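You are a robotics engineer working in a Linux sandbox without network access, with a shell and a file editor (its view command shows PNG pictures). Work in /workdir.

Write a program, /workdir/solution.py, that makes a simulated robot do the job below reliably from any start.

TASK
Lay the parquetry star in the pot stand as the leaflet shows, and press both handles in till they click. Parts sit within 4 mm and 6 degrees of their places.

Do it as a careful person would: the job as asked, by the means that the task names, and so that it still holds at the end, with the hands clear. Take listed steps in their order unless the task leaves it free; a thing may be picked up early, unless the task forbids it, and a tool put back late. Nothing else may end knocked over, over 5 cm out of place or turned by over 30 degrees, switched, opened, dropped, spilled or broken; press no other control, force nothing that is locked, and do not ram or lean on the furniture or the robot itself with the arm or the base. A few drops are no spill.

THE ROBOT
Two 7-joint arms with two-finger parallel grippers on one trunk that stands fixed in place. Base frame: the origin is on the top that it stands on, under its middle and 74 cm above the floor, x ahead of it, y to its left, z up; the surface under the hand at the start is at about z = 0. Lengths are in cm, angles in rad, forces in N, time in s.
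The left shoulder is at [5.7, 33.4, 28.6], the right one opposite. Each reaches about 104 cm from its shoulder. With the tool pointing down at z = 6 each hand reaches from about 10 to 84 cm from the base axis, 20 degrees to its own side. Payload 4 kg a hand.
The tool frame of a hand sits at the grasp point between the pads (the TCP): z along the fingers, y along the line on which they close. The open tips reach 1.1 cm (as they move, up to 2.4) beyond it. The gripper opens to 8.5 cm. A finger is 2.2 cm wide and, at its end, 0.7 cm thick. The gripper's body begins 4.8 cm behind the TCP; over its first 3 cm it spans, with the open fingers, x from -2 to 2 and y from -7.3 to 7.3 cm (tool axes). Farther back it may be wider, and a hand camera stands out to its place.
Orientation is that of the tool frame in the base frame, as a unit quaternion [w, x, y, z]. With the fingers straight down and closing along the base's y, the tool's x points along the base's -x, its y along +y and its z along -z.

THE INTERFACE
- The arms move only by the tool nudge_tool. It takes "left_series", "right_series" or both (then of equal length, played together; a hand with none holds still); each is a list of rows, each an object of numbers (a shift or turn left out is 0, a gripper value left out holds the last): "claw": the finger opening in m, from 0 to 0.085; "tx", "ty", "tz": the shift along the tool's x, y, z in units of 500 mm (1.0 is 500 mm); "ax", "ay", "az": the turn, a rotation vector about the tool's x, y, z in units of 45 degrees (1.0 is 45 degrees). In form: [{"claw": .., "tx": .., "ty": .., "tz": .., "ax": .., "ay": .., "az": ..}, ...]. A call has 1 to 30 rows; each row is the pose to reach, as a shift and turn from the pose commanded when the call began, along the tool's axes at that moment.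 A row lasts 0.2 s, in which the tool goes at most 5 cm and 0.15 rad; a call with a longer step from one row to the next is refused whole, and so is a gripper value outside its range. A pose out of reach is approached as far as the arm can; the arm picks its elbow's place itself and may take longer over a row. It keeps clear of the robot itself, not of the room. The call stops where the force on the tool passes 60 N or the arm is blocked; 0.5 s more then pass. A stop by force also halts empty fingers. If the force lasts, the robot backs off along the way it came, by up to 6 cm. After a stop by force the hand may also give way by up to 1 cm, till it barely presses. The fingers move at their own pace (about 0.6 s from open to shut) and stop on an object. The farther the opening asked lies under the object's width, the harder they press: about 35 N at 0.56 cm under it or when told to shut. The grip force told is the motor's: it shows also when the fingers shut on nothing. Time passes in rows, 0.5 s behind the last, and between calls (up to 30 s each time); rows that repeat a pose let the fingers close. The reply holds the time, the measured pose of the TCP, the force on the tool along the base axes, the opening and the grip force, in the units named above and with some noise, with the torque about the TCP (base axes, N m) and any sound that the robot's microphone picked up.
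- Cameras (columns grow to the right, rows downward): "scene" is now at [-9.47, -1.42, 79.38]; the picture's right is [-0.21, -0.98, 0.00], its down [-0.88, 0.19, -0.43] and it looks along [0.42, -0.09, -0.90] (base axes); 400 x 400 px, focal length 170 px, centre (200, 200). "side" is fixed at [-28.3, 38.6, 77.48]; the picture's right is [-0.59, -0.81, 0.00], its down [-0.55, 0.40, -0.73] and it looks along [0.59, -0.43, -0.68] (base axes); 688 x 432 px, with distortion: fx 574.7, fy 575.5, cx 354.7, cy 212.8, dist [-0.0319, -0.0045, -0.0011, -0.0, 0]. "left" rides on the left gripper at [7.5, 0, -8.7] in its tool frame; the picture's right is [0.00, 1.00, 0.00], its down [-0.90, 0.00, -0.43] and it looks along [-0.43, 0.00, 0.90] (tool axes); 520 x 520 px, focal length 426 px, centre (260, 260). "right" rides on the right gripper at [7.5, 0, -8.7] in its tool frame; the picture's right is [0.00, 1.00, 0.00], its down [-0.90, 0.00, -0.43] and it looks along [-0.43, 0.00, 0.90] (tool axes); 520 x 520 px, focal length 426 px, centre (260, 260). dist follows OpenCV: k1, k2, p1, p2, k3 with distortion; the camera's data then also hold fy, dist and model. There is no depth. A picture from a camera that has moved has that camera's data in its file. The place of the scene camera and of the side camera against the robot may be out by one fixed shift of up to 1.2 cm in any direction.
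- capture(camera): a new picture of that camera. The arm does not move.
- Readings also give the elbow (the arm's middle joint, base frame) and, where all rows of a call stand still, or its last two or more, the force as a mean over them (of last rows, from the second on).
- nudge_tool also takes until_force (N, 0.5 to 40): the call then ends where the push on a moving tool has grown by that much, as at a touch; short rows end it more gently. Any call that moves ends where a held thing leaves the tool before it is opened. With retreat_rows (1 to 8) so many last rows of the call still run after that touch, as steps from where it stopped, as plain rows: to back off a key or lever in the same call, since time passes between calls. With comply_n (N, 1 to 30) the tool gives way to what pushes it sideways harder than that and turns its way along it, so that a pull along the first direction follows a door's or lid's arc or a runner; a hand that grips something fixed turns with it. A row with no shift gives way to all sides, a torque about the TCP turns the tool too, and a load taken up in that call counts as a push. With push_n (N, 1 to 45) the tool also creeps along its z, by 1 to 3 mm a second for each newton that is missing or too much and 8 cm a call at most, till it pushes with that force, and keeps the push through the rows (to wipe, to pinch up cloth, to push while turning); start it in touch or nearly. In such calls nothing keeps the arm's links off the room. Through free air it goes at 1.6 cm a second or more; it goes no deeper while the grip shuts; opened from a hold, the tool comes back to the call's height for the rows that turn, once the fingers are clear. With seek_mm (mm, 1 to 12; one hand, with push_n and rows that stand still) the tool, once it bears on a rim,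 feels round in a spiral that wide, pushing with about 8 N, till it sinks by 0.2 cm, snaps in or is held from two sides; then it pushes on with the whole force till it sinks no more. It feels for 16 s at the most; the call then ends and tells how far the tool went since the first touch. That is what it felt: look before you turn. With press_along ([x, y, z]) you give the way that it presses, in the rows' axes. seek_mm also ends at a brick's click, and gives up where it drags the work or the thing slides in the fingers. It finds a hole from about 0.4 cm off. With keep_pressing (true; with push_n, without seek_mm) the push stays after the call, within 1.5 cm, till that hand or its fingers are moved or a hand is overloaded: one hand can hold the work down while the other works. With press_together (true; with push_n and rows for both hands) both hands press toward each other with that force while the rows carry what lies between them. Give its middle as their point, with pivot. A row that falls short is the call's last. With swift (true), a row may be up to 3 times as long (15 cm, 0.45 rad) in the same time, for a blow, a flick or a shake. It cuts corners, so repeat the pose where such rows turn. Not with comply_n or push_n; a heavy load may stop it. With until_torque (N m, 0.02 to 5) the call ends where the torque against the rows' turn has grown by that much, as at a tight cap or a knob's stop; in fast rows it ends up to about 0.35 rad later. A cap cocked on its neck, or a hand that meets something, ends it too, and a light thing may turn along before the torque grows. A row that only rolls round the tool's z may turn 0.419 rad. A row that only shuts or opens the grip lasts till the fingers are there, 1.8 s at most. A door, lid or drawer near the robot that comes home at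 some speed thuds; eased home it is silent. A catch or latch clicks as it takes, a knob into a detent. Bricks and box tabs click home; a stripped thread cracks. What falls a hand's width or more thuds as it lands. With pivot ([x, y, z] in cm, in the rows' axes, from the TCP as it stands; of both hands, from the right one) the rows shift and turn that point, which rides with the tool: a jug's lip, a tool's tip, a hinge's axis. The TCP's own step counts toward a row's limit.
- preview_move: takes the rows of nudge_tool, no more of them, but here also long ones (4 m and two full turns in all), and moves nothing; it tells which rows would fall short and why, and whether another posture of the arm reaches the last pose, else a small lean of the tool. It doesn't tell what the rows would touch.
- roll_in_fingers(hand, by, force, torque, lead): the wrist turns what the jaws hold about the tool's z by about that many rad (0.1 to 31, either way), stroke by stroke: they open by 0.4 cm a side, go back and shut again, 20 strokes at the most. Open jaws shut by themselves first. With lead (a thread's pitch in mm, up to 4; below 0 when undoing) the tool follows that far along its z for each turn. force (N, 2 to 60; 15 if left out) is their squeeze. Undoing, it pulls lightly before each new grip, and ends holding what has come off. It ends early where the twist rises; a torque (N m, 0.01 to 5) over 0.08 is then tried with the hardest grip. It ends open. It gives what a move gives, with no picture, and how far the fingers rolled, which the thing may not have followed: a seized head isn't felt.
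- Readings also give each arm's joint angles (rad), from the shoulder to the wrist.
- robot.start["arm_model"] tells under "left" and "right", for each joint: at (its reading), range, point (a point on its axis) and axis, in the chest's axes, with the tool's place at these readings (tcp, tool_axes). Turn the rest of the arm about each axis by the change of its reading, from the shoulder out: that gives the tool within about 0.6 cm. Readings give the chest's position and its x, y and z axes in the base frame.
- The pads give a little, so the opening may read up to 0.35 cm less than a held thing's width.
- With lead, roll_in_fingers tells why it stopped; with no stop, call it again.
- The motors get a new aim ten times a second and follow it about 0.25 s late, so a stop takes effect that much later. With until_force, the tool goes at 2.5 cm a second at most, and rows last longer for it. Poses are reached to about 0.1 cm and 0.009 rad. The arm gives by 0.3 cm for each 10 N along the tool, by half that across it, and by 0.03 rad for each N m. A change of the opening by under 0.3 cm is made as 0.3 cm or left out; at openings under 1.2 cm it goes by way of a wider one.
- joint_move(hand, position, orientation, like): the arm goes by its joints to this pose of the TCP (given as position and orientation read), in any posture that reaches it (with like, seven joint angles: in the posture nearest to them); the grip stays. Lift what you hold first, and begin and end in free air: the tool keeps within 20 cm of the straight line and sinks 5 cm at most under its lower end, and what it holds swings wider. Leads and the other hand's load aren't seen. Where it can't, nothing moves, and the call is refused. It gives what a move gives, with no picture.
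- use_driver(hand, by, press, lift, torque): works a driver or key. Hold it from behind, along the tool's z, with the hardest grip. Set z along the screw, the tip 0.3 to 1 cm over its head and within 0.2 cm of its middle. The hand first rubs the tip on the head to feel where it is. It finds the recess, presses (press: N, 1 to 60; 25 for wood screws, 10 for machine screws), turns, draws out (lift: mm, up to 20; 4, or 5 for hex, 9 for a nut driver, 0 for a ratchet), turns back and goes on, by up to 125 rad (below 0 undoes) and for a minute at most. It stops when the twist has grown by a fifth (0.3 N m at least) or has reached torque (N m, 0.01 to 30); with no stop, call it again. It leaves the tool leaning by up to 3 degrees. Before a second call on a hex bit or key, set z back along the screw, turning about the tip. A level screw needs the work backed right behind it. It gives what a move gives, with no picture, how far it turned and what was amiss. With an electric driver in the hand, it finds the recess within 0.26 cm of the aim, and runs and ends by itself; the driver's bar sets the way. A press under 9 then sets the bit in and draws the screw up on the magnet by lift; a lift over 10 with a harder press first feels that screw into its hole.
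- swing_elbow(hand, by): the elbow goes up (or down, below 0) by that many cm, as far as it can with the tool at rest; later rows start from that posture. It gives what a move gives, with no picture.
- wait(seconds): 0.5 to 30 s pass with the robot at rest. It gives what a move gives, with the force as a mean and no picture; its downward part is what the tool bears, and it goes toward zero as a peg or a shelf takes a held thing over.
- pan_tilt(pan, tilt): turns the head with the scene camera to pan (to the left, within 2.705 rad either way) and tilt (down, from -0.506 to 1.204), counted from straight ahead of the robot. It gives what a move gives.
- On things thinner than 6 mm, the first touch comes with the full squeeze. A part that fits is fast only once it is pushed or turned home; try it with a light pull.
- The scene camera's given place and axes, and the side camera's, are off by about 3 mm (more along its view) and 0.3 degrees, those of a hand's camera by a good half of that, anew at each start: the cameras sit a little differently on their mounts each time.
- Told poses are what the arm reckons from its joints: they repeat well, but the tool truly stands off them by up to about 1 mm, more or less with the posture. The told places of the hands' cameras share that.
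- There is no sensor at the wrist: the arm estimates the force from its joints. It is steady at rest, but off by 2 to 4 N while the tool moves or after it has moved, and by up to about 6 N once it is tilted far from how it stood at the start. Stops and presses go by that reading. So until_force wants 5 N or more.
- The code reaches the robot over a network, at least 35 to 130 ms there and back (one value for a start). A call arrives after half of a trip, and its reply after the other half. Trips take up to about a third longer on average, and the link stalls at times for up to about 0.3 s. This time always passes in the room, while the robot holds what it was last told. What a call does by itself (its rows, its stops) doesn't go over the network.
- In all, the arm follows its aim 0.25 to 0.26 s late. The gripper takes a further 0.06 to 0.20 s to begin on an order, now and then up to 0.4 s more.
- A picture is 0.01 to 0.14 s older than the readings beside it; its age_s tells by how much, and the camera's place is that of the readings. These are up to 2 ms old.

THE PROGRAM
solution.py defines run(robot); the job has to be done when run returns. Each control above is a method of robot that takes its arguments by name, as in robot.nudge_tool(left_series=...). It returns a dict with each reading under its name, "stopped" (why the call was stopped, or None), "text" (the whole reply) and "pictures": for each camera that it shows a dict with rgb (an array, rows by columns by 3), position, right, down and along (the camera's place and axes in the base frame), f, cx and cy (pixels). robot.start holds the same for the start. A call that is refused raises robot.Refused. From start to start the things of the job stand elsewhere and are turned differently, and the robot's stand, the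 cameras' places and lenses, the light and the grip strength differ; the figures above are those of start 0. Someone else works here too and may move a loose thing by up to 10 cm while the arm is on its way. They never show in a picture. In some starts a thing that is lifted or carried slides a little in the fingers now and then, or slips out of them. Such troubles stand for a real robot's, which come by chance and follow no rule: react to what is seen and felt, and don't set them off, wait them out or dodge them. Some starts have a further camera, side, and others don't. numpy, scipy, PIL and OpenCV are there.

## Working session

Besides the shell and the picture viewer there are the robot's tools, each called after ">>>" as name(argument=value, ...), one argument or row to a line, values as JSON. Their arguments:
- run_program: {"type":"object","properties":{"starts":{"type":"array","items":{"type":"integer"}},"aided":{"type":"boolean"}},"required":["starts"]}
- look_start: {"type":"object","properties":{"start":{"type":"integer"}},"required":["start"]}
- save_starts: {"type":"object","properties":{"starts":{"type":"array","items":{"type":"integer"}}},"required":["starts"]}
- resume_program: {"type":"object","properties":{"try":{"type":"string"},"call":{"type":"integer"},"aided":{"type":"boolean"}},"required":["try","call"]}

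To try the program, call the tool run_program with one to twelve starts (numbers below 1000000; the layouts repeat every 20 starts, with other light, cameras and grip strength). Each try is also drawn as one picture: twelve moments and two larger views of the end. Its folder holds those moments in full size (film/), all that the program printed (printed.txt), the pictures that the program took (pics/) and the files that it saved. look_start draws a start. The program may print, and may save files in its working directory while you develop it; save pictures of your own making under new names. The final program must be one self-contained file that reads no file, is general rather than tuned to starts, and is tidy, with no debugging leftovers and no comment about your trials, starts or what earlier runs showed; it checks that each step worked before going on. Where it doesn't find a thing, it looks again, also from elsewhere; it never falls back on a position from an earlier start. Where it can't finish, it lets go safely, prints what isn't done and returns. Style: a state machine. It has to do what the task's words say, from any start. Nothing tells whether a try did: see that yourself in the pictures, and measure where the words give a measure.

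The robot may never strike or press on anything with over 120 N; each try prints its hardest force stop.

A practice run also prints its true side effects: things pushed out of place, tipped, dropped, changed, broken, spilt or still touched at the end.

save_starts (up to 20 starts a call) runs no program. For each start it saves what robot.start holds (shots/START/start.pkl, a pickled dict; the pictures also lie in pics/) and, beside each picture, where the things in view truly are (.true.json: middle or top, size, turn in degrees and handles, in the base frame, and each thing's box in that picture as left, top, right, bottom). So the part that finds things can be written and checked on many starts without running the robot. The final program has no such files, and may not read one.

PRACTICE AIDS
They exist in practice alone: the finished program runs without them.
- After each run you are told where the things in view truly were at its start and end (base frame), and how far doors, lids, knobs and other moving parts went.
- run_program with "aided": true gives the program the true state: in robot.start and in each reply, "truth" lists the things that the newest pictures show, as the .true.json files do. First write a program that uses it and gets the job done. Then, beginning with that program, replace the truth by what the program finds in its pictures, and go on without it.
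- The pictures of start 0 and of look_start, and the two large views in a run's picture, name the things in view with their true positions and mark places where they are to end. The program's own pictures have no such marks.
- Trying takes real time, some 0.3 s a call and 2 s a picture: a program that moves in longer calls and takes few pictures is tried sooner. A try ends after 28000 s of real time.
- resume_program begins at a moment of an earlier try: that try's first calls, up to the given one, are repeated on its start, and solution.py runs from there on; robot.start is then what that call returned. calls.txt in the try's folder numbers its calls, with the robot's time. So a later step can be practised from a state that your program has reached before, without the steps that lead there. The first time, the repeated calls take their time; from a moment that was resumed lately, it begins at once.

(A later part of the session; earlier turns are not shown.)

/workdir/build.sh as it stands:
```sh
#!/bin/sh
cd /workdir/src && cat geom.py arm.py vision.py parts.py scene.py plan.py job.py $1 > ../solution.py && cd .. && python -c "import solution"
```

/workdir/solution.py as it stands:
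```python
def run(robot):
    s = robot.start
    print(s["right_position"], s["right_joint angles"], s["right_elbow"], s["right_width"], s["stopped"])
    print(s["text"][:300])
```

```bash
cd /workdir && ./build.sh && md5sum solution.py v/final_candidate.py && wc -l src/*.py && cat src/arm.py
```

```text
47db32852f59521d5154214004860064  solution.py
47db32852f59521d5154214004860064  v/final_candidate.py
   221 src/arm.py
    78 src/dbg.py
   104 src/geom.py
   557 src/job.py
   261 src/parts.py
   248 src/plan.py
   362 src/scene.py
   279 src/vision.py
  2110 total


# ---------------------------------------------------------------- arms

JOINT_LIMITS = np.array([3.05, 2.19, 3.05, 2.53, 3.05, 2.04, 3.05])
OPEN = 8.5
SHELF_FRONT, SHELF_BOTTOM, WRIST_RADIUS = 43.0, 65.0, 8.5


def finger_reach(width):
    """How far the finger tips stand out beyond the tool point at this opening."""
    return float(np.interp(width, [0, 1.3, 2.5, 3.6, 4.5, 5.5, 7.0, 8.5],
                           [2.40, 2.43, 2.40, 2.29, 2.17, 1.99, 1.61, 1.10]))


class Arm:
    """One arm: its readings, a simple model of its joints, and its moves."""

    def __init__(self, robot, side):
        self.robot, self.side = robot, side
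        model = robot.start["arm_model"][side]
        points = np.array(model["point"]) + robot.start["chest position"]
        self.links = list(zip(points, np.array(model["axis"]), model["at"]))
        self.tip = Pose(np.add(model["tcp"], robot.start["chest position"]), np.transpose(model["tool_axes"]))
        self.shoulder = np.array([points[0, 0], points[0, 1], points[1, 2]])
        self.upper = np.linalg.norm(points[3] - points[1])
        self.fore = np.linalg.norm(points[5] - points[3])
        self.hand = np.linalg.norm(np.array(model["tcp"]) - model["point"][5])
        self.sign = -np.sign(model["axis"][0][2])
        self.mount, self.tint = Pose([0, 0, 0]), None
        self.heard = ""
        self.read(robot.start)
        self.aim = self.pose

    def read(self, reply):
        w, x, y, z = reply[self.side + "_orientation"]
        self.pose = Pose(reply[self.side + "_position"], Rotation.from_quat([x, y, z, w]).as_matrix())
        self.width = reply[self.side + "_width"]
        self.force = np.array(reply[self.side + "_force"])
        self.joints = np.array(reply[self.side + "_joint angles"])
        self.stopped = reply["stopped"]
        self.heard += " ".join(str(v) for k, v in reply.items() if "sound" in k or "heard" in k)

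    def heard_click(self):
        return "snap" in self.heard or "click" in self.heard

    def bearing(self, p):
        return float(np.arctan2(p[1] - self.shoulder[1], p[0] - self.shoulder[0]))

    def posture(self, pose):
        """Joint angles that reach the pose with the elbow up, or None where it is too far."""
        wrist = pose.backed(self.hand).p
        v = wrist - self.shoulder
        d, a, b = np.linalg.norm(v), self.upper, self.fore
        if not abs(a - b) < d < a + b - 0.1:
            return None
        elbow = np.arccos((d * d - a * a - b * b) / (2 * a * b))
        lift = np.arccos(v[2] / d) - np.arccos((a * a + d * d - b * b) / (2 * a * d))
        bearing = self.bearing(wrist)
        M = (rot_z(bearing) @ rot_y(lift + elbow)).T @ pose.R @ rot_z(np.pi)
        side = 1.0 if M[0, 2] > -0.5 * abs(M[1, 2]) else -1.0
        roll = np.arctan2(side * M[1, 2], side * M[0, 2])
        bend = side * np.arccos(np.clip(M[2, 2], -1, 1))
        twist = np.arctan2(side * M[2, 1], -side * M[2, 0])
        s = self.sign
        return np.array([-s * bearing, lift, 0.0, elbow, s * roll, bend, s * twist])

    def tool_at(self, joints):
        pose = self.tip
        for (point, axis, at), angle in zip(self.links[::-1], joints[::-1]):
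            R = turn(axis * (angle - at))
            pose = Pose(point + R @ (pose.p - point), R @ pose.R)
        return pose

    def overreach(self, pose):
        """How far the wrist stands out into the space of the wall shelf over the table."""
        x, _, z = pose.backed(self.hand).p
        below = max(0.0, SHELF_BOTTOM - z)
        return max(0.0, x + np.sqrt(WRIST_RADIUS ** 2 - below ** 2) - SHELF_FRONT) if below < WRIST_RADIUS else 0.0

    def lifted(self, pose, height):
        """The pose raised to the height, and drawn in as far as the arm's length and the shelf need."""
        if height <= pose.p[2]:
            return pose
        pose = pose.moved((height - pose.p[2]) * UP)
        wrist = pose.backed(self.hand).p
        reach = np.sqrt(max(0.0, (self.upper + self.fore - 1) ** 2 - (wrist[2] - self.shoulder[2]) ** 2))
        pose = pose.moved(min(0.0, reach - flat_distance(wrist, self.shoulder)) * heading(self.bearing(wrist)))
        return pose.moved([-self.overreach(pose), 0, 0])

    def strain(self, pose):
        """0 for an easy pose, growing as the joints near their ends; infinite out of reach."""
        q = self.posture(pose)
        if q is None or self.overreach(pose) > 0.1:
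            return np.inf
        room = JOINT_LIMITS - np.abs(q)
        if np.any(room < [0.3, 0.1, 0, 0.04, 0.2, 0.08, 0.09]) or abs(q[0]) > 2.0:
            return np.inf
        apart = min(flat_distance(p, column) for p in pose([(0, 0, -4), (6, 0, -12), (0, 0, -self.hand)])
                    for column in (self.shoulder, self.shoulder * [1, -1, 1], UP))
        if apart < 12:
            return np.inf
        near = np.maximum(0, 1 - np.append(room, apart - 12) / [1, 1, 1, 0.2, 1.5, 0.4, 2.0, 10])
        return float(np.sum(near ** 2) + 2 * max(0, 1 - q[3] / 0.65) + max(0, 1 - abs(q[5]) / 0.3))

    def spin(self, pose, q):
        """The tool's lean off straight down, and its turn counted from the middle of the wrist's range."""
        lean = swing(-UP, pose.R[:, 2])
        wound = 0.0 if q is None else -self.sign * (q[4] + q[6])
        return lean, wound + wrap(Pose(pose.p, turn(-lean) @ pose.R).yaw - self.bearing(pose.p) - wound)

    def way(self, start, joints, goal):
        """Way points to the goal that keep off the own shoulder and the ends of the wrist's range."""
        (lean_a, spin_a), (lean_b, spin_b) = self.spin(start, joints), self.spin(goal, self.posture(goal))
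        inner = min(28.0, flat_distance(start.p, self.shoulder), flat_distance(goal.p, self.shoulder))
        n = 1 + int(max(np.linalg.norm(goal.p - start.p) / 3, abs(spin_b - spin_a) / 0.25,
                        np.linalg.norm(lean_b - lean_a) / 0.2))
        way = []
        for t in np.arange(1, n) / n:
            p = start.p + t * (goal.p - start.p)
            p += heading(self.bearing(p)) * max(0.0, inner - flat_distance(p, self.shoulder))
            level = hand_down(p, self.bearing(p) + spin_a + t * (spin_b - spin_a))
            way.append(Pose(p, turn(lean_a + t * (lean_b - lean_a)) @ level.R))
        return [start, *way, goal]

    def keeps_wrist(self, way, joints, bend=0.15):
        """Whether the wrist stays bent to the same side all the way."""
        return all(q is not None and q[5] * np.sign(joints[5]) > bend for q in map(self.posture, way[1:]))

    def carries_low(self, start, goal):
        """Whether a straight way leads from one pose to the other, without a swing by the joints."""
        joints = self.posture(start)
        return self.keeps_wrist([self.lifted(pose, 9) for pose in self.way(start, joints, goal)], joints, 0.22)

    def series(self, poses, claw=None):
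        """The poses as rows for this hand; their turns run on past half a turn."""
        rows, last = [], np.zeros(3)
        for pose in poses:
            local = self.aim.inverse() @ pose
            spin = rotvec(local.R)
            last = min((spin, spin - 2 * np.pi * unit(spin)), key=lambda v: np.linalg.norm(v - last))
            rows.append(dict(zip(("tx", "ty", "tz", "ax", "ay", "az"), map(float, [*local.p / 50, *last / rad(45)]))))
            if claw is not None:
                rows[-1]["claw"] = float(np.clip(claw / 100, 0, 0.085))
        return {self.side + "_series": rows}

    def steps(self, way, step, angle):
        """The way cut into steps of at most that length and turn."""
        out, last = [], self.aim
        for pose in way:
            shift, spin = pose.p - last.p, rotvec(pose.R @ last.R.T)
            n = 1 + int(max(np.linalg.norm(shift) / step, np.linalg.norm(spin) / angle))
            out += [Pose(last.p + shift * k / n, turn(spin * k / n) @ last.R) for k in range(1, n + 1)]
            last = pose
        return out

    def can_follow(self, way):
        picks = np.unique(np.linspace(0, len(way) - 1, min(30, len(way))).round().astype(int))
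        try:
            reply = self.robot.preview_move(**self.series([way[k] for k in picks]))
        except self.robot.Refused:
            return False
        return "short" not in reply["text"]

    def settle(self, reply, goal):
        """Takes in the reply to a move, and tells whether the goal was reached."""
        self.read(reply)
        arrived = (not self.stopped and np.linalg.norm(self.pose.p - goal.p) < 0.35
                   and np.linalg.norm(rotvec(self.pose.R @ goal.R.T)) < 0.03)
        self.aim = goal if arrived else self.pose
        return arrived

    def follow(self, way, step=4.0, claw=None, hold=0, **options):
        """Moves through the way points, and tells whether the last was reached."""
        poses = self.steps(way, step, 0.13)
        poses += poses[-1:] * hold
        while poses:
            turned = [np.linalg.norm(rotvec(self.aim.R.T @ pose.R)) > 2.6 for pose in poses[:30]]
            count = turned.index(True) if True in turned else 30
            part, poses = poses[:count], poses[count:]
            if not self.settle(self.robot.nudge_tool(**self.series(part, claw), **options), part[-1]):
                return False
        return True

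    def move(self, pose, **options):
        return self.follow([pose], **options)

    def catch_up(self, goal):
        """Goes the rest of the way where the arm has merely lagged behind."""
        return not self.stopped and np.linalg.norm(self.pose.p - goal.p) < 2 and self.move(goal)

    def move_exactly(self, pose, point, tolerance=0.04, **options):
        """Moves there, and corrects until a point of the tool frame lies within the tolerance."""
        arrived = self.move(pose, **options)
        for _ in range(7):
            error = pose(point) - self.pose(point)
            if not arrived or np.linalg.norm(error * [1, 1, 0.5]) < tolerance:
                break
            self.aim = pose.moved(-0.6 * error)
            arrived = self.move(pose, **options)
        return arrived

    def grip(self, width):
        self.move(self.aim, claw=width)

    def raise_elbow(self):
        self.settle(self.robot.swing_elbow(hand=self.side, by=30), self.aim)

    def look(self):
        picture = self.robot.capture(camera=self.side)["pictures"][self.side]
        return View(picture, self.pose, self.width, self.mount, self.tint)

    def swing_to(self, pose):
        """Goes to the pose by the joints, into the posture with the elbow up."""
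        x, y, z, w = map(float, Rotation.from_matrix(pose.R).as_quat())
        try:
            reply = self.robot.joint_move(hand=self.side, position=pose.p.tolist(), orientation=[w, x, y, z],
                                          like=self.posture(pose).tolist())
        except self.robot.Refused:
            return False
        return self.settle(reply, pose) or self.catch_up(pose)
```

```bash
cd /workdir && sed -n 1,420p src/job.py
```

```text
# ---------------------------------------------------------------- the job

class Job:
    """A state machine: each state is a method that returns the next state."""

    STEP_LIMIT, SURVEY_LIMIT, BUMP_LIMIT, TRY_LIMIT = 420, 7, 3, 6

    def __init__(self, robot):
        self.robot = robot
        self.arms = [Arm(robot, side) for side in ("left", "right")]
        self.scene = Scene(self.arms)
        self.planner = Planner(self.scene, self.arms)
        self.task = self.thing = self.place = None
        self.holding = self.inspected = self.way_is_free = False
        self.surveys = self.bumps = 0

    def run(self):
        state = self.retract
        for _ in range(self.STEP_LIMIT):
            if state == self.finish or self.bumps >= self.BUMP_LIMIT:
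                break
            try:
                state = state()
            except (self.robot.Refused, ValueError, cv2.error):
                state = self.put_aside if self.holding else self.survey
        self.finish()

    # ------------------------------------------------------------ moving about

    def park(self, arm):
        """Moves the hand out to its own side, and tells whether it is there."""
        side = np.sign(arm.shoulder[1])
        pose = hand_down(arm.shoulder * [1, 1, 0] + 28 * heading(side * rad(72)) + 32 * UP, side * rad(30))
        if np.linalg.norm(arm.pose.p - pose.p) > 3:
            self.travel(arm, pose, claw=OPEN, lowest=32)
        return np.linalg.norm(arm.pose.p - pose.p) < 6

    def travel(self, arm, goal, claw=None, lowest=0.0):
        """Goes to the goal over everything that is in the way, as low as that allows."""
        if arm is self.planner.busy and not self.way_is_free:
            return False
        points = hand_points(max(arm.width, claw or 0))
        if self.holding and arm is self.task.arm:
            points = np.vstack([points, self.task.hold(self.task.thing.points())])
        if abs(arm.joints[2]) > 0.6:
            arm.raise_elbow()
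        way = arm.way(arm.aim, arm.joints, goal)
        for height in np.arange(max(lowest, min(way[0].p[2], goal.p[2])), 42, 1.0):
            raised = [arm.lifted(pose, height) for pose in way]
            if self.clear(raised, points, 0.9):
                whole = [arm.lifted(way[0], min(height, 14)), *raised, arm.lifted(goal, min(height, 14)), goal]
                if arm.keeps_wrist(raised, arm.joints) and arm.can_follow(whole):
                    return self.unhindered(arm, arm.follow(whole, claw=claw) or arm.catch_up(goal))
                break
        if self.holding and arm is self.task.arm and not self.task.swings:
            return False
        return self.unhindered(arm, self.swing(arm, goal, points, claw, lowest))

    def unhindered(self, arm, arrived):
        """Passes on whether a move arrived, and counts those that something in the way has stopped."""
        self.bumps += bool(not arrived and arm.stopped and "left the tool" not in arm.stopped)
        return arrived

    def swing(self, arm, goal, points, claw, lowest):
        """Goes to the goal by the joints, higher up, where a straight way would lock the wrist."""
        for height in np.arange(max(lowest, 16), 42, 5.0):
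            start, end = arm.lifted(arm.aim, height), arm.lifted(goal, height)
            rise, descent = [arm.lifted(arm.aim, 14), start], [arm.lifted(goal, 14), goal]
            if arm.strain(end) == np.inf or not arm.can_follow(rise):
                continue
            if arm.follow(rise, claw=claw):
                way = [arm.tool_at(joints) for joints in np.linspace(arm.joints, arm.posture(end), 25)]
                if max(map(arm.overreach, way)) < 1.5 and self.clear(way, points, 2.9) and arm.swing_to(end):
                    return arm.can_follow(descent) and arm.follow(descent)
            if arm.stopped:
                break
        return False

    def clear(self, way, points, margin):
        """Whether the way passes over all that is known, and over the stand wherever that may be by now."""
        if self.scene.stand is None:
            return min(pose.p[2] for pose in way) >= 28
        swept = np.vstack([pose(points) for pose in way])
        return swept[:, 2].min() > 3.1 + margin and self.scene.room().gap(swept) > margin

    def take_over(self, arm):
        """Gets the other arm out of this one's way."""
        self.planner.busy = arm
        self.way_is_free = all(self.park(other) for other in self.arms if other is not arm)

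    def overview(self, arm, p, height, count=2):
        """Views of the point from above, with the hand turned another way for each; it leans only where it must."""
        views, room, yaw = [], self.scene.room(), arm.aim.yaw
        across = np.cross(heading(arm.bearing(p)), UP)
        for lean, z, turned in itertools.product(rad([0, 22, -22]), (height, height + 8),
                                                 rad([0, 40, -40, 80, -80, 120, -120, 160, -160])):
            pose = Pose(p * [1, 1, 0], turn(lean * across) @ hand_down(p, yaw + turned).R).backed(z)
            if (len(views) < count and all(abs(wrap(pose.yaw - view.tool.yaw)) > rad(70) for view in views)
                    and arm.strain(pose) < 1.2 and room.gap(pose(hand_points(OPEN))) > 1
                    and self.travel(arm, pose, claw=None if self.holding else OPEN)):
                views.append(arm.look())
        return views

    def effort(self, arm, pose):
        return arm.strain(pose) + 0.4 * (arm is not self.planner.busy)

    def take_best(self, poses):
        """The arm and the pose, of those given, that go together best; the other arm makes way."""
        arm, pose = min(itertools.product(self.arms, poses), key=lambda pair: self.effort(*pair))
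        self.take_over(arm)
        return arm, pose

    def look_over(self, p, height):
        """Views of the point from three sides, by the arm that reaches there best or else by the other."""
        poses = [hand_down(p * [1, 1, 0] + 14 * UP, yaw) for yaw in rad([0, 60, -60])]
        for arm in sorted(self.arms, key=lambda arm: min(self.effort(arm, pose) for pose in poses)):
            self.take_over(arm)
            views = self.overview(arm, p, height, count=3)
            if views:
                return views
        return []

    # ------------------------------------------------------------ states

    def retract(self):
        """Draws both hands in, level, so that the arms can rise without meeting the shelf."""
        for arm in self.arms:
            p = np.minimum(arm.aim.p, [34, np.inf, np.inf])
            arm.move(Pose(p, rot_z(arm.bearing(p) - arm.bearing(arm.aim.p)) @ arm.aim.R))
        return self.survey

    def survey(self):
        """Sweeps both hand cameras over the table and finds everything on it."""
        scene = self.scene
        if self.surveys == self.SURVEY_LIMIT:
            return self.finish
        shift = np.array([(0, 0, 0), (4, 8, -2), (-3, -5, -3), (5, 3, 0)][self.surveys % 4])
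        self.surveys += 1
        self.planner.refused.clear()
        views = []
        for arm, stations in zip(self.arms, ((52, 36, 20, 4), (-58, -42, -26, -10))):
            self.take_over(arm)
            own = [arm.look() for y in stations
                   if self.travel(arm, hand_down(shift + (37, y, 33), 0.0, rad(-15)), claw=OPEN, lowest=33)]
            if arm.tint is None:
                mount, match = camera_mount(own) if len(own) > 2 else (None, 0)
                if match < 0.6:
                    return self.survey
                arm.mount, arm.tint = mount, board_tint(own)
                own = [view.corrected(arm.mount, arm.tint) for view in own]
            views += own
        scene.board = scene.board or find_board(views)
        scene.leaflet = (scene.board and find_leaflet(views, scene.board)) or scene.leaflet
        stand = scene.leaflet and find_stand(views, scene.stand.yaw if scene.stand else 0.0)
        if not stand:
            return self.survey
        scene.stand = stand.pose
        scene.scan(views)
        return self.inspect if any(scene.over_stand(thing) for thing in scene.loose) else self.choose

    def choose(self):
        """Finishes off the parts already laid; then picks the next part, or a way to get at it."""
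        scene = self.scene
        for place in scene.places:
            if place.filled and not (place.true and place.home) and place.tries < self.TRY_LIMIT:
                self.place = place
                return self.press if place.kind == "handle" else self.slide if place.home else self.feel
        places = scene.open_places()
        if not places or (places[0].kind == "handle" and len(places) == 2 and not self.inspected):
            return self.finish if self.inspected else self.inspect
        self.task = self.planner.next_task()
        if self.task:
            return self.approach
        if scene.half_laid():
            thing, self.place = scene.half_laid()
            self.place.seen = thing.pose
            scene.loose.remove(thing)
            return self.nudge
        self.thing = min(self.planner.wanted(), key=lambda thing: thing.failures, default=None)
        if self.thing is None:
            return self.survey
        self.thing.fail(0.5)
        return self.shove if self.thing.seen_closely else self.search

    def approach(self):
        """Looks at the part closely from two sides, since it may have been moved."""
        task, scene = self.task, self.scene
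        arm, thing, grasp = task.arm, task.thing, task.grasp()
        self.thing = thing
        self.take_over(arm)
        room = scene.room()
        ways = thing.pose.R[:, 1] * [1, 1, 0], heading(arm.bearing(grasp.p))
        aside = [grasp.backed(9).moved(2 * UP + 6 * s * way) for way in ways for s in (1, -1)]
        first = min(aside, key=lambda pose: arm.strain(pose) + 9 * (room.gap(pose(hand_points(OPEN))) < 1.5)
                    + 0.5 * aside.index(pose))
        if not self.travel(arm, first, claw=OPEN):
            return self.refuse
        views = [arm.look()]
        if not self.travel(arm, grasp.backed(5), claw=max(task.grip.opening, 6.0)):
            return self.refuse
        views.append(arm.look())
        scene.scan(views)
        if thing not in scene.loose:
            thing.fail(1.0, arm)
            return self.search
        usable = (self.planner.graspable(thing, task.grip, scene.room(without=thing))
                  and arm.strain(task.grasp()) < np.inf)
        shift = np.linalg.norm(task.grasp().p - grasp.p) + 5 * np.linalg.norm(rotvec(task.grasp().R @ grasp.R.T))
        if usable and shift < 3.5:
            return self.pick
        thing.fail(0.2)
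        return self.choose

    def refuse(self):
        """Notes a grip that the arm could not get to."""
        self.planner.refused.add((self.task.arm, self.task.thing, self.task.grip))
        self.task.thing.fail(0.3, self.task.arm)
        return self.choose

    def search(self):
        """Looks around where a part was last, after it has been moved, has slipped or can't be taken."""
        scene, p = self.scene, self.thing.pose.p
        views = self.look_over(p, 19.0)
        if not views:
            return self.survey
        scene.refit_stand(views)
        scene.scan(views)
        for thing in scene.loose:
            thing.seen_closely = flat_distance(thing.pose.p, p) < 6
        return self.inspect if flat_distance(p, scene.stand.p) < 15 else self.choose

    def shove(self):
        """Pushes a part that no grip fits into the open, or else takes a neighbour away."""
        shove = self.planner.shove(self.thing)
        if shove is None or self.thing.failures % 3 >= 2:
            self.task = self.planner.make_room(self.thing)
            if self.task or shove is None:
                return self.approach if self.task else self.survey
        arm = shove.arm
        self.take_over(arm)
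        if not self.travel(arm, shove.start.moved(3.5 * UP), claw=0):
            self.planner.refused.add((arm, self.thing, "shove"))
            return self.choose
        arm.grip(0)
        if arm.move(shove.start, until_force=7, step=1.0):
            arm.move(shove.end, until_force=10, step=0.5)
            arm.move(arm.aim.moved(0.5 * unit(shove.start.p - shove.end.p)))
        arm.move(arm.aim.moved(4 * UP))
        return self.search

    def inspect(self):
        """Looks over the whole stand: what lies in each place, and whether anything lies astray."""
        scene = self.scene
        views = self.look_over(scene.stand.p, 15.0)
        if len(views) < 2 or not scene.refit_stand(views):
            return self.survey
        for place in scene.places:
            if place.kind != "handle" and not place.perched:
                scene.judge(place, views)
        scene.scan(views)
        scene.adopt_handles()
        self.inspected = True
        return self.choose

    def pick(self):
        """Grips the part, lifts it a little and checks by the opening that it is held."""
        task = self.task
        arm, grip, grasp = task.arm, task.grip, task.grasp()
        task.origin = task.thing.pose
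        if not (arm.move(grasp.backed(2.5), claw=grip.opening) and arm.can_follow([grasp])):
            return self.refuse
        if arm.move_exactly(grasp, [0, 0, 2], 0.06, until_force=12):
            arm.grip(grip.width - 0.6)
            self.holding = abs(arm.width - grip.width) < 0.3
            task.hold = task.taken = Pose((arm.pose.inverse() @ task.thing.pose).p * [1, 0, 1], task.hold.R)
        if self.holding and arm.move(arm.aim.moved(2.5 * UP), step=1.0) and self.still_held():
            self.scene.loose.remove(task.thing)
            return self.carry if task.place else self.put_aside
        task.thing.fail(1.0, arm)
        self.let_go(grip.opening)
        return self.search

    def still_held(self):
        arm = self.task.arm
        self.task.thing.pose = arm.pose @ self.task.hold
        return abs(arm.width - self.task.grip.width) < 0.3

    def let_go(self, opening):
        arm = self.task.arm
        arm.grip(opening)
        self.holding = False
        arm.move(arm.aim.backed(4), step=1.5)

    def lost(self):
        """The part has left the fingers."""
        self.still_held()
        self.holding = False
        self.scene.missing.append(self.task.thing)
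        self.task.arm.move(self.task.arm.aim.moved(3 * UP))
        return self.search

    def measure_hold(self, view):
        """Finds how the part sits in the fingers, as it was taken or slid since, and tells whether it is there."""
        task = self.task

        def fit(sigma, reaches):
            guess = view.tool @ task.taken
            if task.thing.is_handle:
                return fit_handle(guess, [view], sigma, view.tool.R, reaches)
            return fit_model(guess, [view], tile_edges, sigma, view.tool.R, reaches)

        best = fit((0.1, 0.03, 0.04, 0.008, 0.1 if task.thing.is_handle else 0.012, 0.008), (10, 5, 3))
        slid = fit((0.4, 0.04, 0.3, 0.015, 0.15, 0.01), (30, 12, 5, 3))
        if slid.match > max(0.55, best.match + 0.15):
            best, task.taken = slid, view.tool.inverse() @ slid.pose
        if best.match > 0.55:
            task.hold = view.tool.inverse() @ best.pose
        return self.still_held() and best.match > 0.55

    def carry(self):
        """Brings the held part just above its place."""
        task = self.task
        arm, goal = task.arm, self.scene.stand @ task.goal
        hover = task.tool_for(goal.moved((2.6 if not task.thing.is_handle else 2.8) * UP))
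        arrived = self.travel(arm, hover)
        if not self.still_held():
            return self.lost
        if not arrived:
            self.planner.refused.add((arm, task.place, round(hover.yaw)))
            return self.put_aside
        return self.align

    def align(self):
        """Sees the held part and the stand in one picture."""
        task, scene = self.task, self.scene
        view = task.arm.look()
        if not self.measure_hold(view):
            return self.put_aside if self.still_held() else self.lost
        if not scene.refit_stand([view], task.thing.solids(), slack=0.25 if task.thing.is_handle else 0.08):
            return self.regain_stand
        tool = task.tool_for(scene.stand @ task.goal)
        if np.linalg.norm(rotvec(task.hold.R @ task.grip.tool.R)) > 0.2 or task.arm.strain(tool) == np.inf:
            return self.put_aside
        return self.insert if task.thing.is_handle else self.lay

    def regain_stand(self):
        """Looks for the stand from higher up, with the part still in the hand."""
        task, scene = self.task, self.scene
        task.thing.fail(0.5, task.arm)
        views = self.overview(task.arm, scene.stand.p, 26.0)
        if not self.still_held():
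            return self.lost
        return self.carry if task.thing.failures % 1.5 < 1 and scene.relocate_stand(views) else self.put_aside

    def put_aside(self):
        """Sets the held part down on a free spot, or else back where it was."""
        task, scene = self.task, self.scene
        arm = task.arm
        if task.place:
            task.thing.fail(0.5, task.arm)
        goals = itertools.chain([] if task.place else [task.goal], self.planner.resting_poses(task), [task.origin])
        for goal in itertools.islice(goals, 6):
            arrived = self.travel(arm, task.tool_for(goal.moved(2.5 * UP)))
            if not self.still_held():
                return self.lost
            if arrived:
                self.measure_hold(arm.look())
                arm.move(task.tool_for(goal.moved(0.1 * UP)), until_force=7)
                self.still_held()
                self.let_go(min(OPEN, task.grip.width + 1.0))
                scene.loose.append(task.thing)
                return self.choose
        return self.finish

    def lay(self):
        """Lowers the tile a little outside its place, slides it in till it is clear of the rim and lets it go."""
        task, scene = self.task, self.scene
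        arm, opening = task.arm, TILE_WIDTH + 0.7
        outward = unit(scene.stand.R @ task.goal.p * [1, 1, 0]) * (task.thing.kind != "cream")
        over_rim = (STAND_DEPTH + 0.15) * UP
        if not arm.move(task.tool_for((scene.stand @ task.goal).moved(over_rim + 0.9 * outward)), until_force=8):
            return self.withdraw
        view = arm.look()
        if not self.measure_hold(view):
            return self.withdraw
        scene.refit_stand([view], task.thing.solids(), slack=0.05)
        goal, room = scene.stand @ Pose(task.goal.p * [0.988, 0.988, 1], task.goal.R), scene.room()
        fingers = np.vstack([hand_points(TILE_WIDTH), hand_points(opening)])
        drop = next((z for z in np.arange(0.08, 1.1, 0.02)
                     if room.gap(task.tool_for(goal.moved(z * UP))(fingers)) > 0.14), None)
        if drop is None:
            return self.withdraw
        level = max(drop, over_rim[2]) * UP
        if not (arm.follow([task.tool_for(goal.moved(level + d * outward)) for d in (0.9, 0)], step=0.3)
                and arm.move_exactly(task.tool_for(goal.moved(drop * UP)), task.hold.p, step=0.3)):
            return self.withdraw
        if not self.still_held():
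            return self.lost
        self.let_go(opening)
        self.place, task.place.tries = task.place, 0
        return self.check

    def withdraw(self):
        """Lifts the part off its place to align it anew; every third time it is put aside for a new grip."""
        task = self.task
        task.arm.move(task.arm.aim.moved(2.5 * UP), step=1.0)
        if not self.still_held():
            return self.lost
        task.thing.fail(0.5, task.arm)
        return self.align if task.thing.failures % 1.5 < 1 else self.put_aside

    def check(self):
        """Looks from two sides whether the tile has dropped into its place."""
        scene, place = self.scene, self.place
        p = (scene.stand @ place.pose).p
        views = self.overview(self.planner.busy, p, 11.0)
        self.inspected = False
        place.filled, place.home, place.perched = True, False, False
```

```bash
cd /workdir && sed -n 420,560p src/job.py; cat src/plan.py
```

```text
        place.filled, place.home, place.perched = True, False, False
        if len(views) < 2 or not scene.refit_stand(views):
            return self.inspect
        scene.judge(place, views)
        return self.choose if place.filled else self.inspect

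    def reach_over(self, p):
        """Brings shut fingers just above the point, and gives the arm and the tool's pose that touches it."""
        yaws = self.planner.busy.aim.yaw + rad([0, 60, -60, 180])
        arm, touch = self.take_best([hand_down(p + finger_reach(0) * UP, yaw) for yaw in yaws])
        if not self.travel(arm, touch.moved(1.5 * UP), claw=0):
            return arm, None
        arm.grip(0)
        return arm, touch

    def slide(self):
        """Draws a tile that lies off its place there, with the finger tips pressing lightly on its top."""
        place = self.place
        place.tries += 1
        goal = self.scene.stand @ place.pose
        arm, touch = self.reach_over(np.append(place.seen.p[:2], STAND_TOP + place.pose.p[2]))
        if touch is None:
            return self.choose
        arm.move(touch.moved(-0.2 * UP), step=0.3, hold=2)
        shift, turned = (goal.p - place.seen.p) * [1, 1, 0], wrap(goal.yaw - place.seen.yaw, np.pi)
        arm.move(Pose(touch.p - 0.2 * UP + shift, rot_z(turned) @ touch.R), step=0.1, hold=1)
        arm.move(arm.aim.moved(2 * UP), step=1.0)
        return self.check

    def feel(self):
        """Presses lightly on the tile's outer part, which seats it and tells whether it is down."""
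        place = self.place
        p = self.scene.stand(place.pose.p + (0.6 if place.kind == "red" else 1.2) * unit(place.pose.p * [1, 1, 0]))
        arm, touch = self.reach_over(np.append(p[:2], STAND_TOP + place.pose.p[2]))
        if touch is None:
            place.tries += 1
            return self.choose
        arm.move(touch.moved(-0.2 * UP), step=0.3, hold=2)
        place.home = arm.pose.p[2] - touch.p[2] < 0.2
        arm.move(touch.moved(2 * UP), step=1.0)
        if place.home or not place.tries:
            return self.choose if place.home else self.nudge
        place.filled, place.perched = False, True
        return self.inspect

    def nudge(self):
        """Pushes a tile that rests on the rim or on a neighbour into its place, from behind."""
        scene, place = self.scene, self.place
        place.tries += 1
        goal = scene.stand @ place.pose
        shift = (goal.p - place.seen.p) * [1, 1, 0]
        way = unit(shift * (np.linalg.norm(shift) > 0.45) + 0.2 * unit((scene.stand.p - goal.p) * [1, 1, 0]))
        yaw = np.arctan2(way[1], way[0])
        along, across, _ = ((goal(TILE_POINTS) - goal.p) @ rot_z(yaw)).T
        p = goal.p + (along[np.abs(across) < 0.8].min() - 1.1 + 0.06 * place.tries) * way + (finger_reach(0) + 0.2) * UP
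        arm, end = self.take_best([hand_down(p, yaw + turned) for turned in (0, np.pi)])
        start = end.moved(-(1.0 + np.linalg.norm(shift)) * way)
        if self.travel(arm, start.moved(3 * UP), claw=0) and arm.move(start, until_force=7, step=1.0):
            arm.move(end, until_force=10, step=0.15)
            arm.move(arm.aim.moved(-way), step=0.5)
        arm.move(arm.aim.moved(3 * UP))
        return self.check

    def insert(self):
        """Feeds the handle's pegs into the holes of a tab."""
        task, scene = self.task, self.scene
        arm, pegs = task.arm, [0, 0, -PEG_END]
        arm.heard = ""
        seat, free = scene.stand @ task.goal, PEG_END - COLLAR
        for offset in [np.zeros(3), *ring(polygon(0.2 if task.thing.failures % 1 else 0.13, 5), 0.0)[:, 0]]:
            above = seat.moved(offset + (free + 0.25) * UP)
            if offset.any() and not (arm.move(task.tool_for(above), step=0.5) and self.measure_hold(arm.look())):
                return self.withdraw
            if not arm.move_exactly(task.tool_for(above), task.hold(pegs), step=0.5):
                return self.withdraw
            tool = task.tool_for(seat.moved(offset))
            arm.move(tool.moved(0.1 * UP), until_force=6, step=0.15)
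            if not self.still_held():
                return self.lost
            if task.thing.pose.p[2] - seat.p[2] < 0.5:
                break
        else:
            return self.withdraw
        self.let_go(OPEN)
        task.place.filled = task.place.true = True
        task.place.home, task.place.tries = arm.heard_click(), 0
        return self.choose

    def press(self):
        """Presses on the middle of a handle's bar with shut fingers, ever harder till it clicks."""
        scene, place = self.scene, self.place
        place.tries += 1
        self.inspected = False
        seat = scene.stand @ place.pose
        arm, above = self.take_best([seat @ hand_down(9 * UP, yaw) for yaw in (0, np.pi)])
        if not self.travel(arm, above, claw=OPEN):
            return self.choose
        view = arm.look()
        scene.refit_stand([view], slack=0.1)
        seat = scene.stand @ place.pose
        fit = fit_handle(seat, [view], (0.1, 0.1, 0.15, 0.03, 0.03, 0.02))
        seen = fit.match > 0.55 and np.linalg.norm(fit.pose.p - seat.p) < 0.6
        if not (seen or place.seen):
            place.filled = False
            return self.inspect
        touch = Pose((fit.pose if seen else place.seen).p + (finger_reach(0) + BAR_WIDTH / 2) * UP, above.R)
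        arm.heard = ""
        arm.move(touch.moved(1.5 * UP), claw=0, hold=4)
        rest = arm.force[2]
        arm.move(touch.moved(-0.5 * UP), until_force=6, step=0.2)
        pushed = arm.aim
        for _ in range(14):
            place.home = arm.heard_click()
            if place.home or abs(arm.force[2] - rest) > 50 or touch.p[2] - arm.pose.p[2] > 0.8:
                break
            arm.aim, pushed = pushed, pushed.moved(-0.2 * UP)
            arm.move(pushed, hold=1)
        arm.move(touch.moved(4 * UP), step=1.0)
        place.seen = None
        return self.choose

    def finish(self):
        """Sets down whatever is still held, parks both arms and tells what is not done."""
        if self.holding:
            self.task.arm.move(self.task.arm.aim.moved(-self.task.arm.aim.p[2] * UP), until_force=7)
            self.let_go(OPEN)
        for arm in self.arms:
            self.park(arm)
        places = self.scene.places
        missing = [f"{sum(p.kind == kind and not p.filled for p in places)} {kind} not in place"
                   for kind in ORDER if any(p.kind == kind and not p.filled for p in places)]
        missing += ["a handle did not click" if p.kind == "handle" else f"a {p.kind} tile does not lie true"
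                    for p in places if p.filled and not (p.true and p.home)]
        print("Not done: " + "; ".join(missing) if missing else "The star is laid and both handles have clicked.")


def run(robot):
    Job(robot).run()


# ---------------------------------------------------------------- choosing grips and places

class Grip:
    """A way to hold a part: the tool's pose in the part's frame, and the finger openings."""

    def __init__(self, tool, width, opening, cost=0.0, fits=True):
        self.tool, self.width, self.opening, self.cost = tool, width, opening, cost
        self.fits = fits


def tile_grips():
    """By the top of two opposite sides, so that the finger tips stay above the tiles already laid;
    or deeper, aslant or by two corners, only to move a tile that is hard to reach."""
    def deep(yaw, pitch, width, cost):
        tool = hand_down((abs(np.sin(rad(pitch))) - 0.95) * UP, rad(yaw), rad(pitch)).backed(finger_reach(width))
        return Grip(tool, width, width + 1.1, cost, fits=False)

    grips, reach = [], finger_reach(TILE_WIDTH)
    for yaw in (30, -30, 150, -150):
        for slide, depth, opening, cost in ((0, 0.5, 4.7, 0), (0, 0.5, 4.1, 0.5), (0, 0.35, 4.3, 1.5),
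                                            (0.7, 0.5, 4.1, 2), (-0.7, 0.5, 4.1, 2)):
            tool = hand_down(slide * heading(rad(yaw)) + (reach - depth) * UP, rad(yaw))
            grips.append(Grip(tool, TILE_WIDTH, opening, cost))
        grips += [deep(yaw, pitch, TILE_WIDTH, 0) for pitch in (-30, -18, 18, 30)]
    return grips + [deep(yaw, pitch, width, 2) for yaw, width in ((0, 4.0), (180, 4.0), (90, 6.65), (-90, 6.65))
                    for pitch in (0, -20, 20)]


def handle_grips():
    """By the bar's ends, which leaves the pegs in view to be fitted; or in other ways, only to move it."""
    grips = []
    for side in (0, np.pi):
        for slant in (52, 61, 70):
            R = hand_down([0, 0, 0], side, -rad(slant)).R
            tool = Pose(-R @ [0.5, 0, finger_reach(BAR_LENGTH) - 0.22], R)
            grips.append(Grip(tool, BAR_LENGTH, 8.3, abs(slant - 61) / 60))
        for slant, offset in itertools.product(rad([0, 35, 80, 95, 110, 125, 140]), (0.5, -0.5)):
            R = hand_down([0, 0, 0], side, -slant).R
            tool = Pose(-R @ [offset, 0, finger_reach(BAR_LENGTH) - 0.25], R)
            grips.append(Grip(tool, BAR_LENGTH, 8.2, 1.6, fits=False))
        for slant, pitch, (depth, opening) in itertools.product(
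                rad([0, 50, -50, 70, -70, 90, -90, 110, -110, 130, -130]), rad([0, -22, 22]), ((0.4, 2.8), (0.2, 2.2))):
            R = rot_y(slant) @ hand_down([0, 0, 0], side + np.pi / 2, pitch).R
            tool = Pose(-R[:, 2] * (finger_reach(BAR_WIDTH) - depth + 0.7 * abs(pitch)), R)
            grips.append(Grip(tool, BAR_WIDTH, opening, 2 - 4 * depth + 2 * abs(pitch), fits=False))
    return grips


TILE_GRIPS, HANDLE_GRIPS = tile_grips(), handle_grips()


class Task:
    """One part's trip: the arm, the grip, and its place in the stand or a spot to put it down."""

    def __init__(self, cost, arm, thing, grip, place=None, goal=None):
        self.cost, self.arm, self.thing, self.grip, self.place, self.goal = cost, arm, thing, grip, place, goal
        self.hold = self.taken = grip.tool.inverse()
        self.origin, self.swings = thing.pose, False

    def grasp(self):
        return self.thing.pose @ self.grip.tool

    def tool_for(self, pose):
        """The tool's pose that puts the held part at this pose."""
        return pose @ self.hold.inverse()


class Shove:
    """A push with shut fingers, from one tool pose to another, that moves a part into the open."""

    def __init__(self, cost, arm, thing, start, end):
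        self.cost, self.arm, self.thing, self.start, self.end = cost, arm, thing, start, end


class Planner:
    FAILURE_LIMIT = 9

    def __init__(self, scene, arms):
        self.scene, self.arms = scene, arms
        self.refused = set()
        self.busy, self.may_swing = None, False

    def strain(self, arm, tool):
        return max(arm.strain(tool), arm.strain(tool.moved(5 * UP)))

    def carries(self, task, tool):
        """Whether the part can be carried to this tool pose; a swing is high, and the last resort."""
        return self.may_swing or task.swings or task.arm.carries_low(task.grasp(), tool)

    def graspable(self, thing, grip, room):
        """Whether the hand has room to come in and shut."""
        tool = thing.pose @ grip.tool
        way_in = [tool.backed(d)(hand_points(grip.opening + 0.3)) for d in (0, 1, 3, 6)]
        return room.gap(tool(hand_points(grip.width)), 0.1) > 0 and room.gap(np.vstack(way_in), 0.1) > 0.06

    def grasps(self, thing, room, to_fit=False):
        """The tasks, without a goal yet, by which the part can be taken up; the best first."""
        tasks = []
        for grip in HANDLE_GRIPS if thing.is_handle else TILE_GRIPS:
            tool = thing.pose @ grip.tool
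            lean = np.pi - tool.tilt
            if lean < rad(75 if thing.is_handle and grip.fits else 42) and (grip.fits or not to_fit):
                cost = grip.cost + (0 if grip.fits else 2 * lean)
                tasks += [Task(cost + self.strain(arm, tool) + (arm is thing.failed_arm), arm, thing, grip)
                          for arm in self.arms if (arm, thing, grip) not in self.refused]
        return (task for task in sorted(tasks, key=lambda task: task.cost)
                if task.cost < np.inf and self.graspable(thing, task.grip, room))

    def fittings(self, task, places, room):
        """The ways in which the task's grip can bring its part to one of the places."""
        ways = []
        for place in places if task.grip.fits else ():
            for pose in (place.pose, place.pose @ HALF_TURN):
                goal = self.scene.stand @ pose
                tool = task.tool_for(goal.moved((0 if task.thing.is_handle else 0.8) * UP))
                strain = self.strain(task.arm, tool)
                if (strain < np.inf and (task.arm, place, round(tool.yaw)) not in self.refused
                        and room.gap(tool(hand_points(task.grip.opening)), 0.2) > 0.1 and self.carries(task, tool)):
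                    ways.append(Task(task.cost + strain, task.arm, task.thing, task.grip, place, pose))
        return ways

    def direct(self, things, places):
        """The best task that brings one of the parts to one of the places; places with few ways go first."""
        ways = []
        for thing in things:
            room = self.scene.room(without=thing)
            for task in self.grasps(thing, room, to_fit=True):
                if any(way.thing is thing and way.arm is task.arm and way.cost < task.cost - 0.3 for way in ways):
                    continue
                task.cost += (3 * thing.failures + 0.01 * flat_distance(thing.pose.p, self.scene.stand.p)
                              + 0.4 * (task.arm is not self.busy))
                ways += self.fittings(task, places, room)
        arms = {place: len({way.arm for way in ways if way.place is place}) for place in places}
        return min(ways, key=lambda way: way.cost + 1.5 * arms[way.place], default=None)

    def spots(self, near, room):
        """Free, level spots on the board or the table, the nearest first."""
        points = lattice((14, 46), (-48, 48), (0, 0), 2) + [0, self.scene.board.p[1], 0]
        patch = ring(np.vstack([polygon(4.7, 12), polygon(2.6, 6), polygon(0.5, 3)]), 0.0)[:, 0]
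        tried = []
        for p in sorted(points, key=lambda p: flat_distance(p, near)):
            if any(flat_distance(p, other) < 3.5 for other in tried):
                continue
            levels = self.scene.level(p + patch)
            if np.ptp(levels) == 0 and levels[0] <= BOARD_TOP and room.gap(p + patch + (levels[0] + 0.8) * UP) > 0.7:
                tried.append(p)
                yield p + levels[0] * UP

    def rests(self, task, p, room):
        """The poses in which the task's part can be put down on the spot, each with its cost."""
        for yaw in rad(np.arange(0, 360, 45)):
            if task.thing.is_handle:
                poses = [Pose(p + 0.65 * UP, rot_z(yaw) @ rot_y(side * np.pi / 2)) for side in (-1, 1)]
                goal = min(poses, key=lambda pose: task.tool_for(pose).R[2, 2])
            else:
                goal = Pose(p + TILE_THICKNESS * UP, rot_z(yaw))
            tool = task.tool_for(goal.moved(0.2 * UP))
            cost = self.strain(task.arm, tool)
            if (cost < 1.5 and room.gap(tool(hand_points(task.grip.width + 0.8)), 0.1) > 0.05
                    and self.carries(task, tool)):
                yield cost, goal

    def resting_poses(self, task):
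        """The easiest pose on each of the nearest free spots."""
        room = self.scene.room(without=task.thing)
        for p in itertools.islice(self.spots(task.thing.pose.p, room), 0, 20, 4):
            yield from (goal for _, goal in sorted(self.rests(task, p, room), key=lambda pair: pair[0])[:1])

    def set_aside(self, task, places):
        """The task with a free spot for its goal, from which the part can then be brought to one of the places."""
        thing, room, ways = task.thing, self.scene.room(without=task.thing), []
        for count, p in enumerate(itertools.islice(self.spots(thing.pose.p, room), 30)):
            for cost, goal in self.rests(task, p, room):
                onward = [way.cost for first in self.grasps(Thing(thing.kind, goal), room, to_fit=True)
                          for way in self.fittings(first, places, room)] if places else []
                if onward or not places:
                    ways.append((cost + min(onward, default=0) + 0.1 * count, goal))
            if ways and min(cost for cost, _ in ways) < 0.6 + 0.3 * count:
                break
        if not ways:
            return None
        return Task(task.cost, task.arm, thing, task.grip, goal=min(ways, key=lambda way: way[0])[1])

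    def detour(self, things, places):
        """A task that moves one of the parts to where it can be taken better."""
        for thing in sorted(things, key=lambda thing: thing.failures):
            for task in itertools.islice(self.grasps(thing, self.scene.room(without=thing)), 5):
                aside = self.set_aside(task, places)
                if aside:
                    return aside
        return None

    def shove(self, thing):
        """The push that leaves the part most in the open, or None."""
        scene, room, fingers = self.scene, self.scene.room(without=thing), hand_points(0.0)
        points, middle = thing.pose(thing.points()), thing.pose(thing.middle)
        body = thing.pose(thing.middle + 0.85 * thing.body) + 0.15 * UP
        around = ring(polygon(4.8, 16), 0.0)[:, 0] + (points[:, 2].min() + 0.5) * UP
        shoves = []
        for yaw, length, arm, (turned, half) in itertools.product(
                rad(np.arange(0, 360, 15)), (1.5, 3.0), self.arms, ((np.pi / 2, 0.7), (0, 1.1))):
            way = heading(yaw)
            along, across, _ = ((points - middle) @ rot_z(yaw)).T
            front = np.abs(across) < 1.2
            if not front.any() or room.gap(np.vstack([body + t * length * way for t in (0.3, 0.6, 1)]), 0.1) < 0:
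                continue
            for z in np.arange(max(points[front, 2].max() - 1.0, 0.25), points[front, 2].max() - 0.3, 0.15):
                behind = along[front & (points[:, 2] > z)].min() - half
                p = middle * [1, 1, 0] + behind * way + (z + finger_reach(0)) * UP
                touch = min((hand_down(p, yaw + turned + side) for side in (0, np.pi)), key=arm.strain)
                start, end = touch.moved(-0.7 * way), touch.moved(length * way)
                stroke = np.vstack([pose(fingers) for pose in (start, touch, touch.moved(length / 2 * way), end)])
                if room.gap(stroke, 0.2) > 0.15:
                    target = (middle + length * way) * [1, 1, 0]
                    crowded = np.mean([room.gap((target + spot)[None], 0.1) < 0 for spot in around])
                    cost = (4 * crowded + 2 * scene.level(target) / STAND_TOP - 3 * abs(way @ thing.pose.R[:, 2])
                            + 0.3 * max(arm.strain(start), arm.strain(end)) + half
                            + 0.02 * flat_distance(target, scene.board.p)
                            + 0.4 * max(0.0, scene.leaflet.inverse()(target)[0] + 7))
                    shoves.append(Shove(cost + 2 * ((arm, thing, "shove") in self.refused), arm, thing, start, end))
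                    break
        return min((shove for shove in shoves if shove.cost < np.inf), key=lambda shove: shove.cost, default=None)

    def wanted(self):
        """The loose parts to deal with now: any that lie on the stand, else those of the step that is due."""
        scene = self.scene
        things = [thing for thing in scene.loose if thing.failures < self.FAILURE_LIMIT]
        return ([thing for thing in things if scene.over_stand(thing)]
                or [thing for thing in things if thing.kind == scene.open_places()[0].kind])

    def next_task(self):
        things, places = self.wanted(), self.scene.open_places()
        astray = any(self.scene.over_stand(thing) for thing in things)
        fitting = not astray or (len(things) == 1 and things[0].kind == places[0].kind)
        for self.may_swing in (False, True):
            task = (fitting and self.direct(things, places)) or self.detour(things, [] if astray else places)
            if task:
                task.swings = self.may_swing
                break
        self.may_swing = False
        return task

    def make_room(self, thing):
        """A task that takes one of the part's neighbours away."""
        return self.detour([other for other in self.scene.loose
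                            if other is not thing and flat_distance(thing.pose.p, other.pose.p) < 7], [])
```

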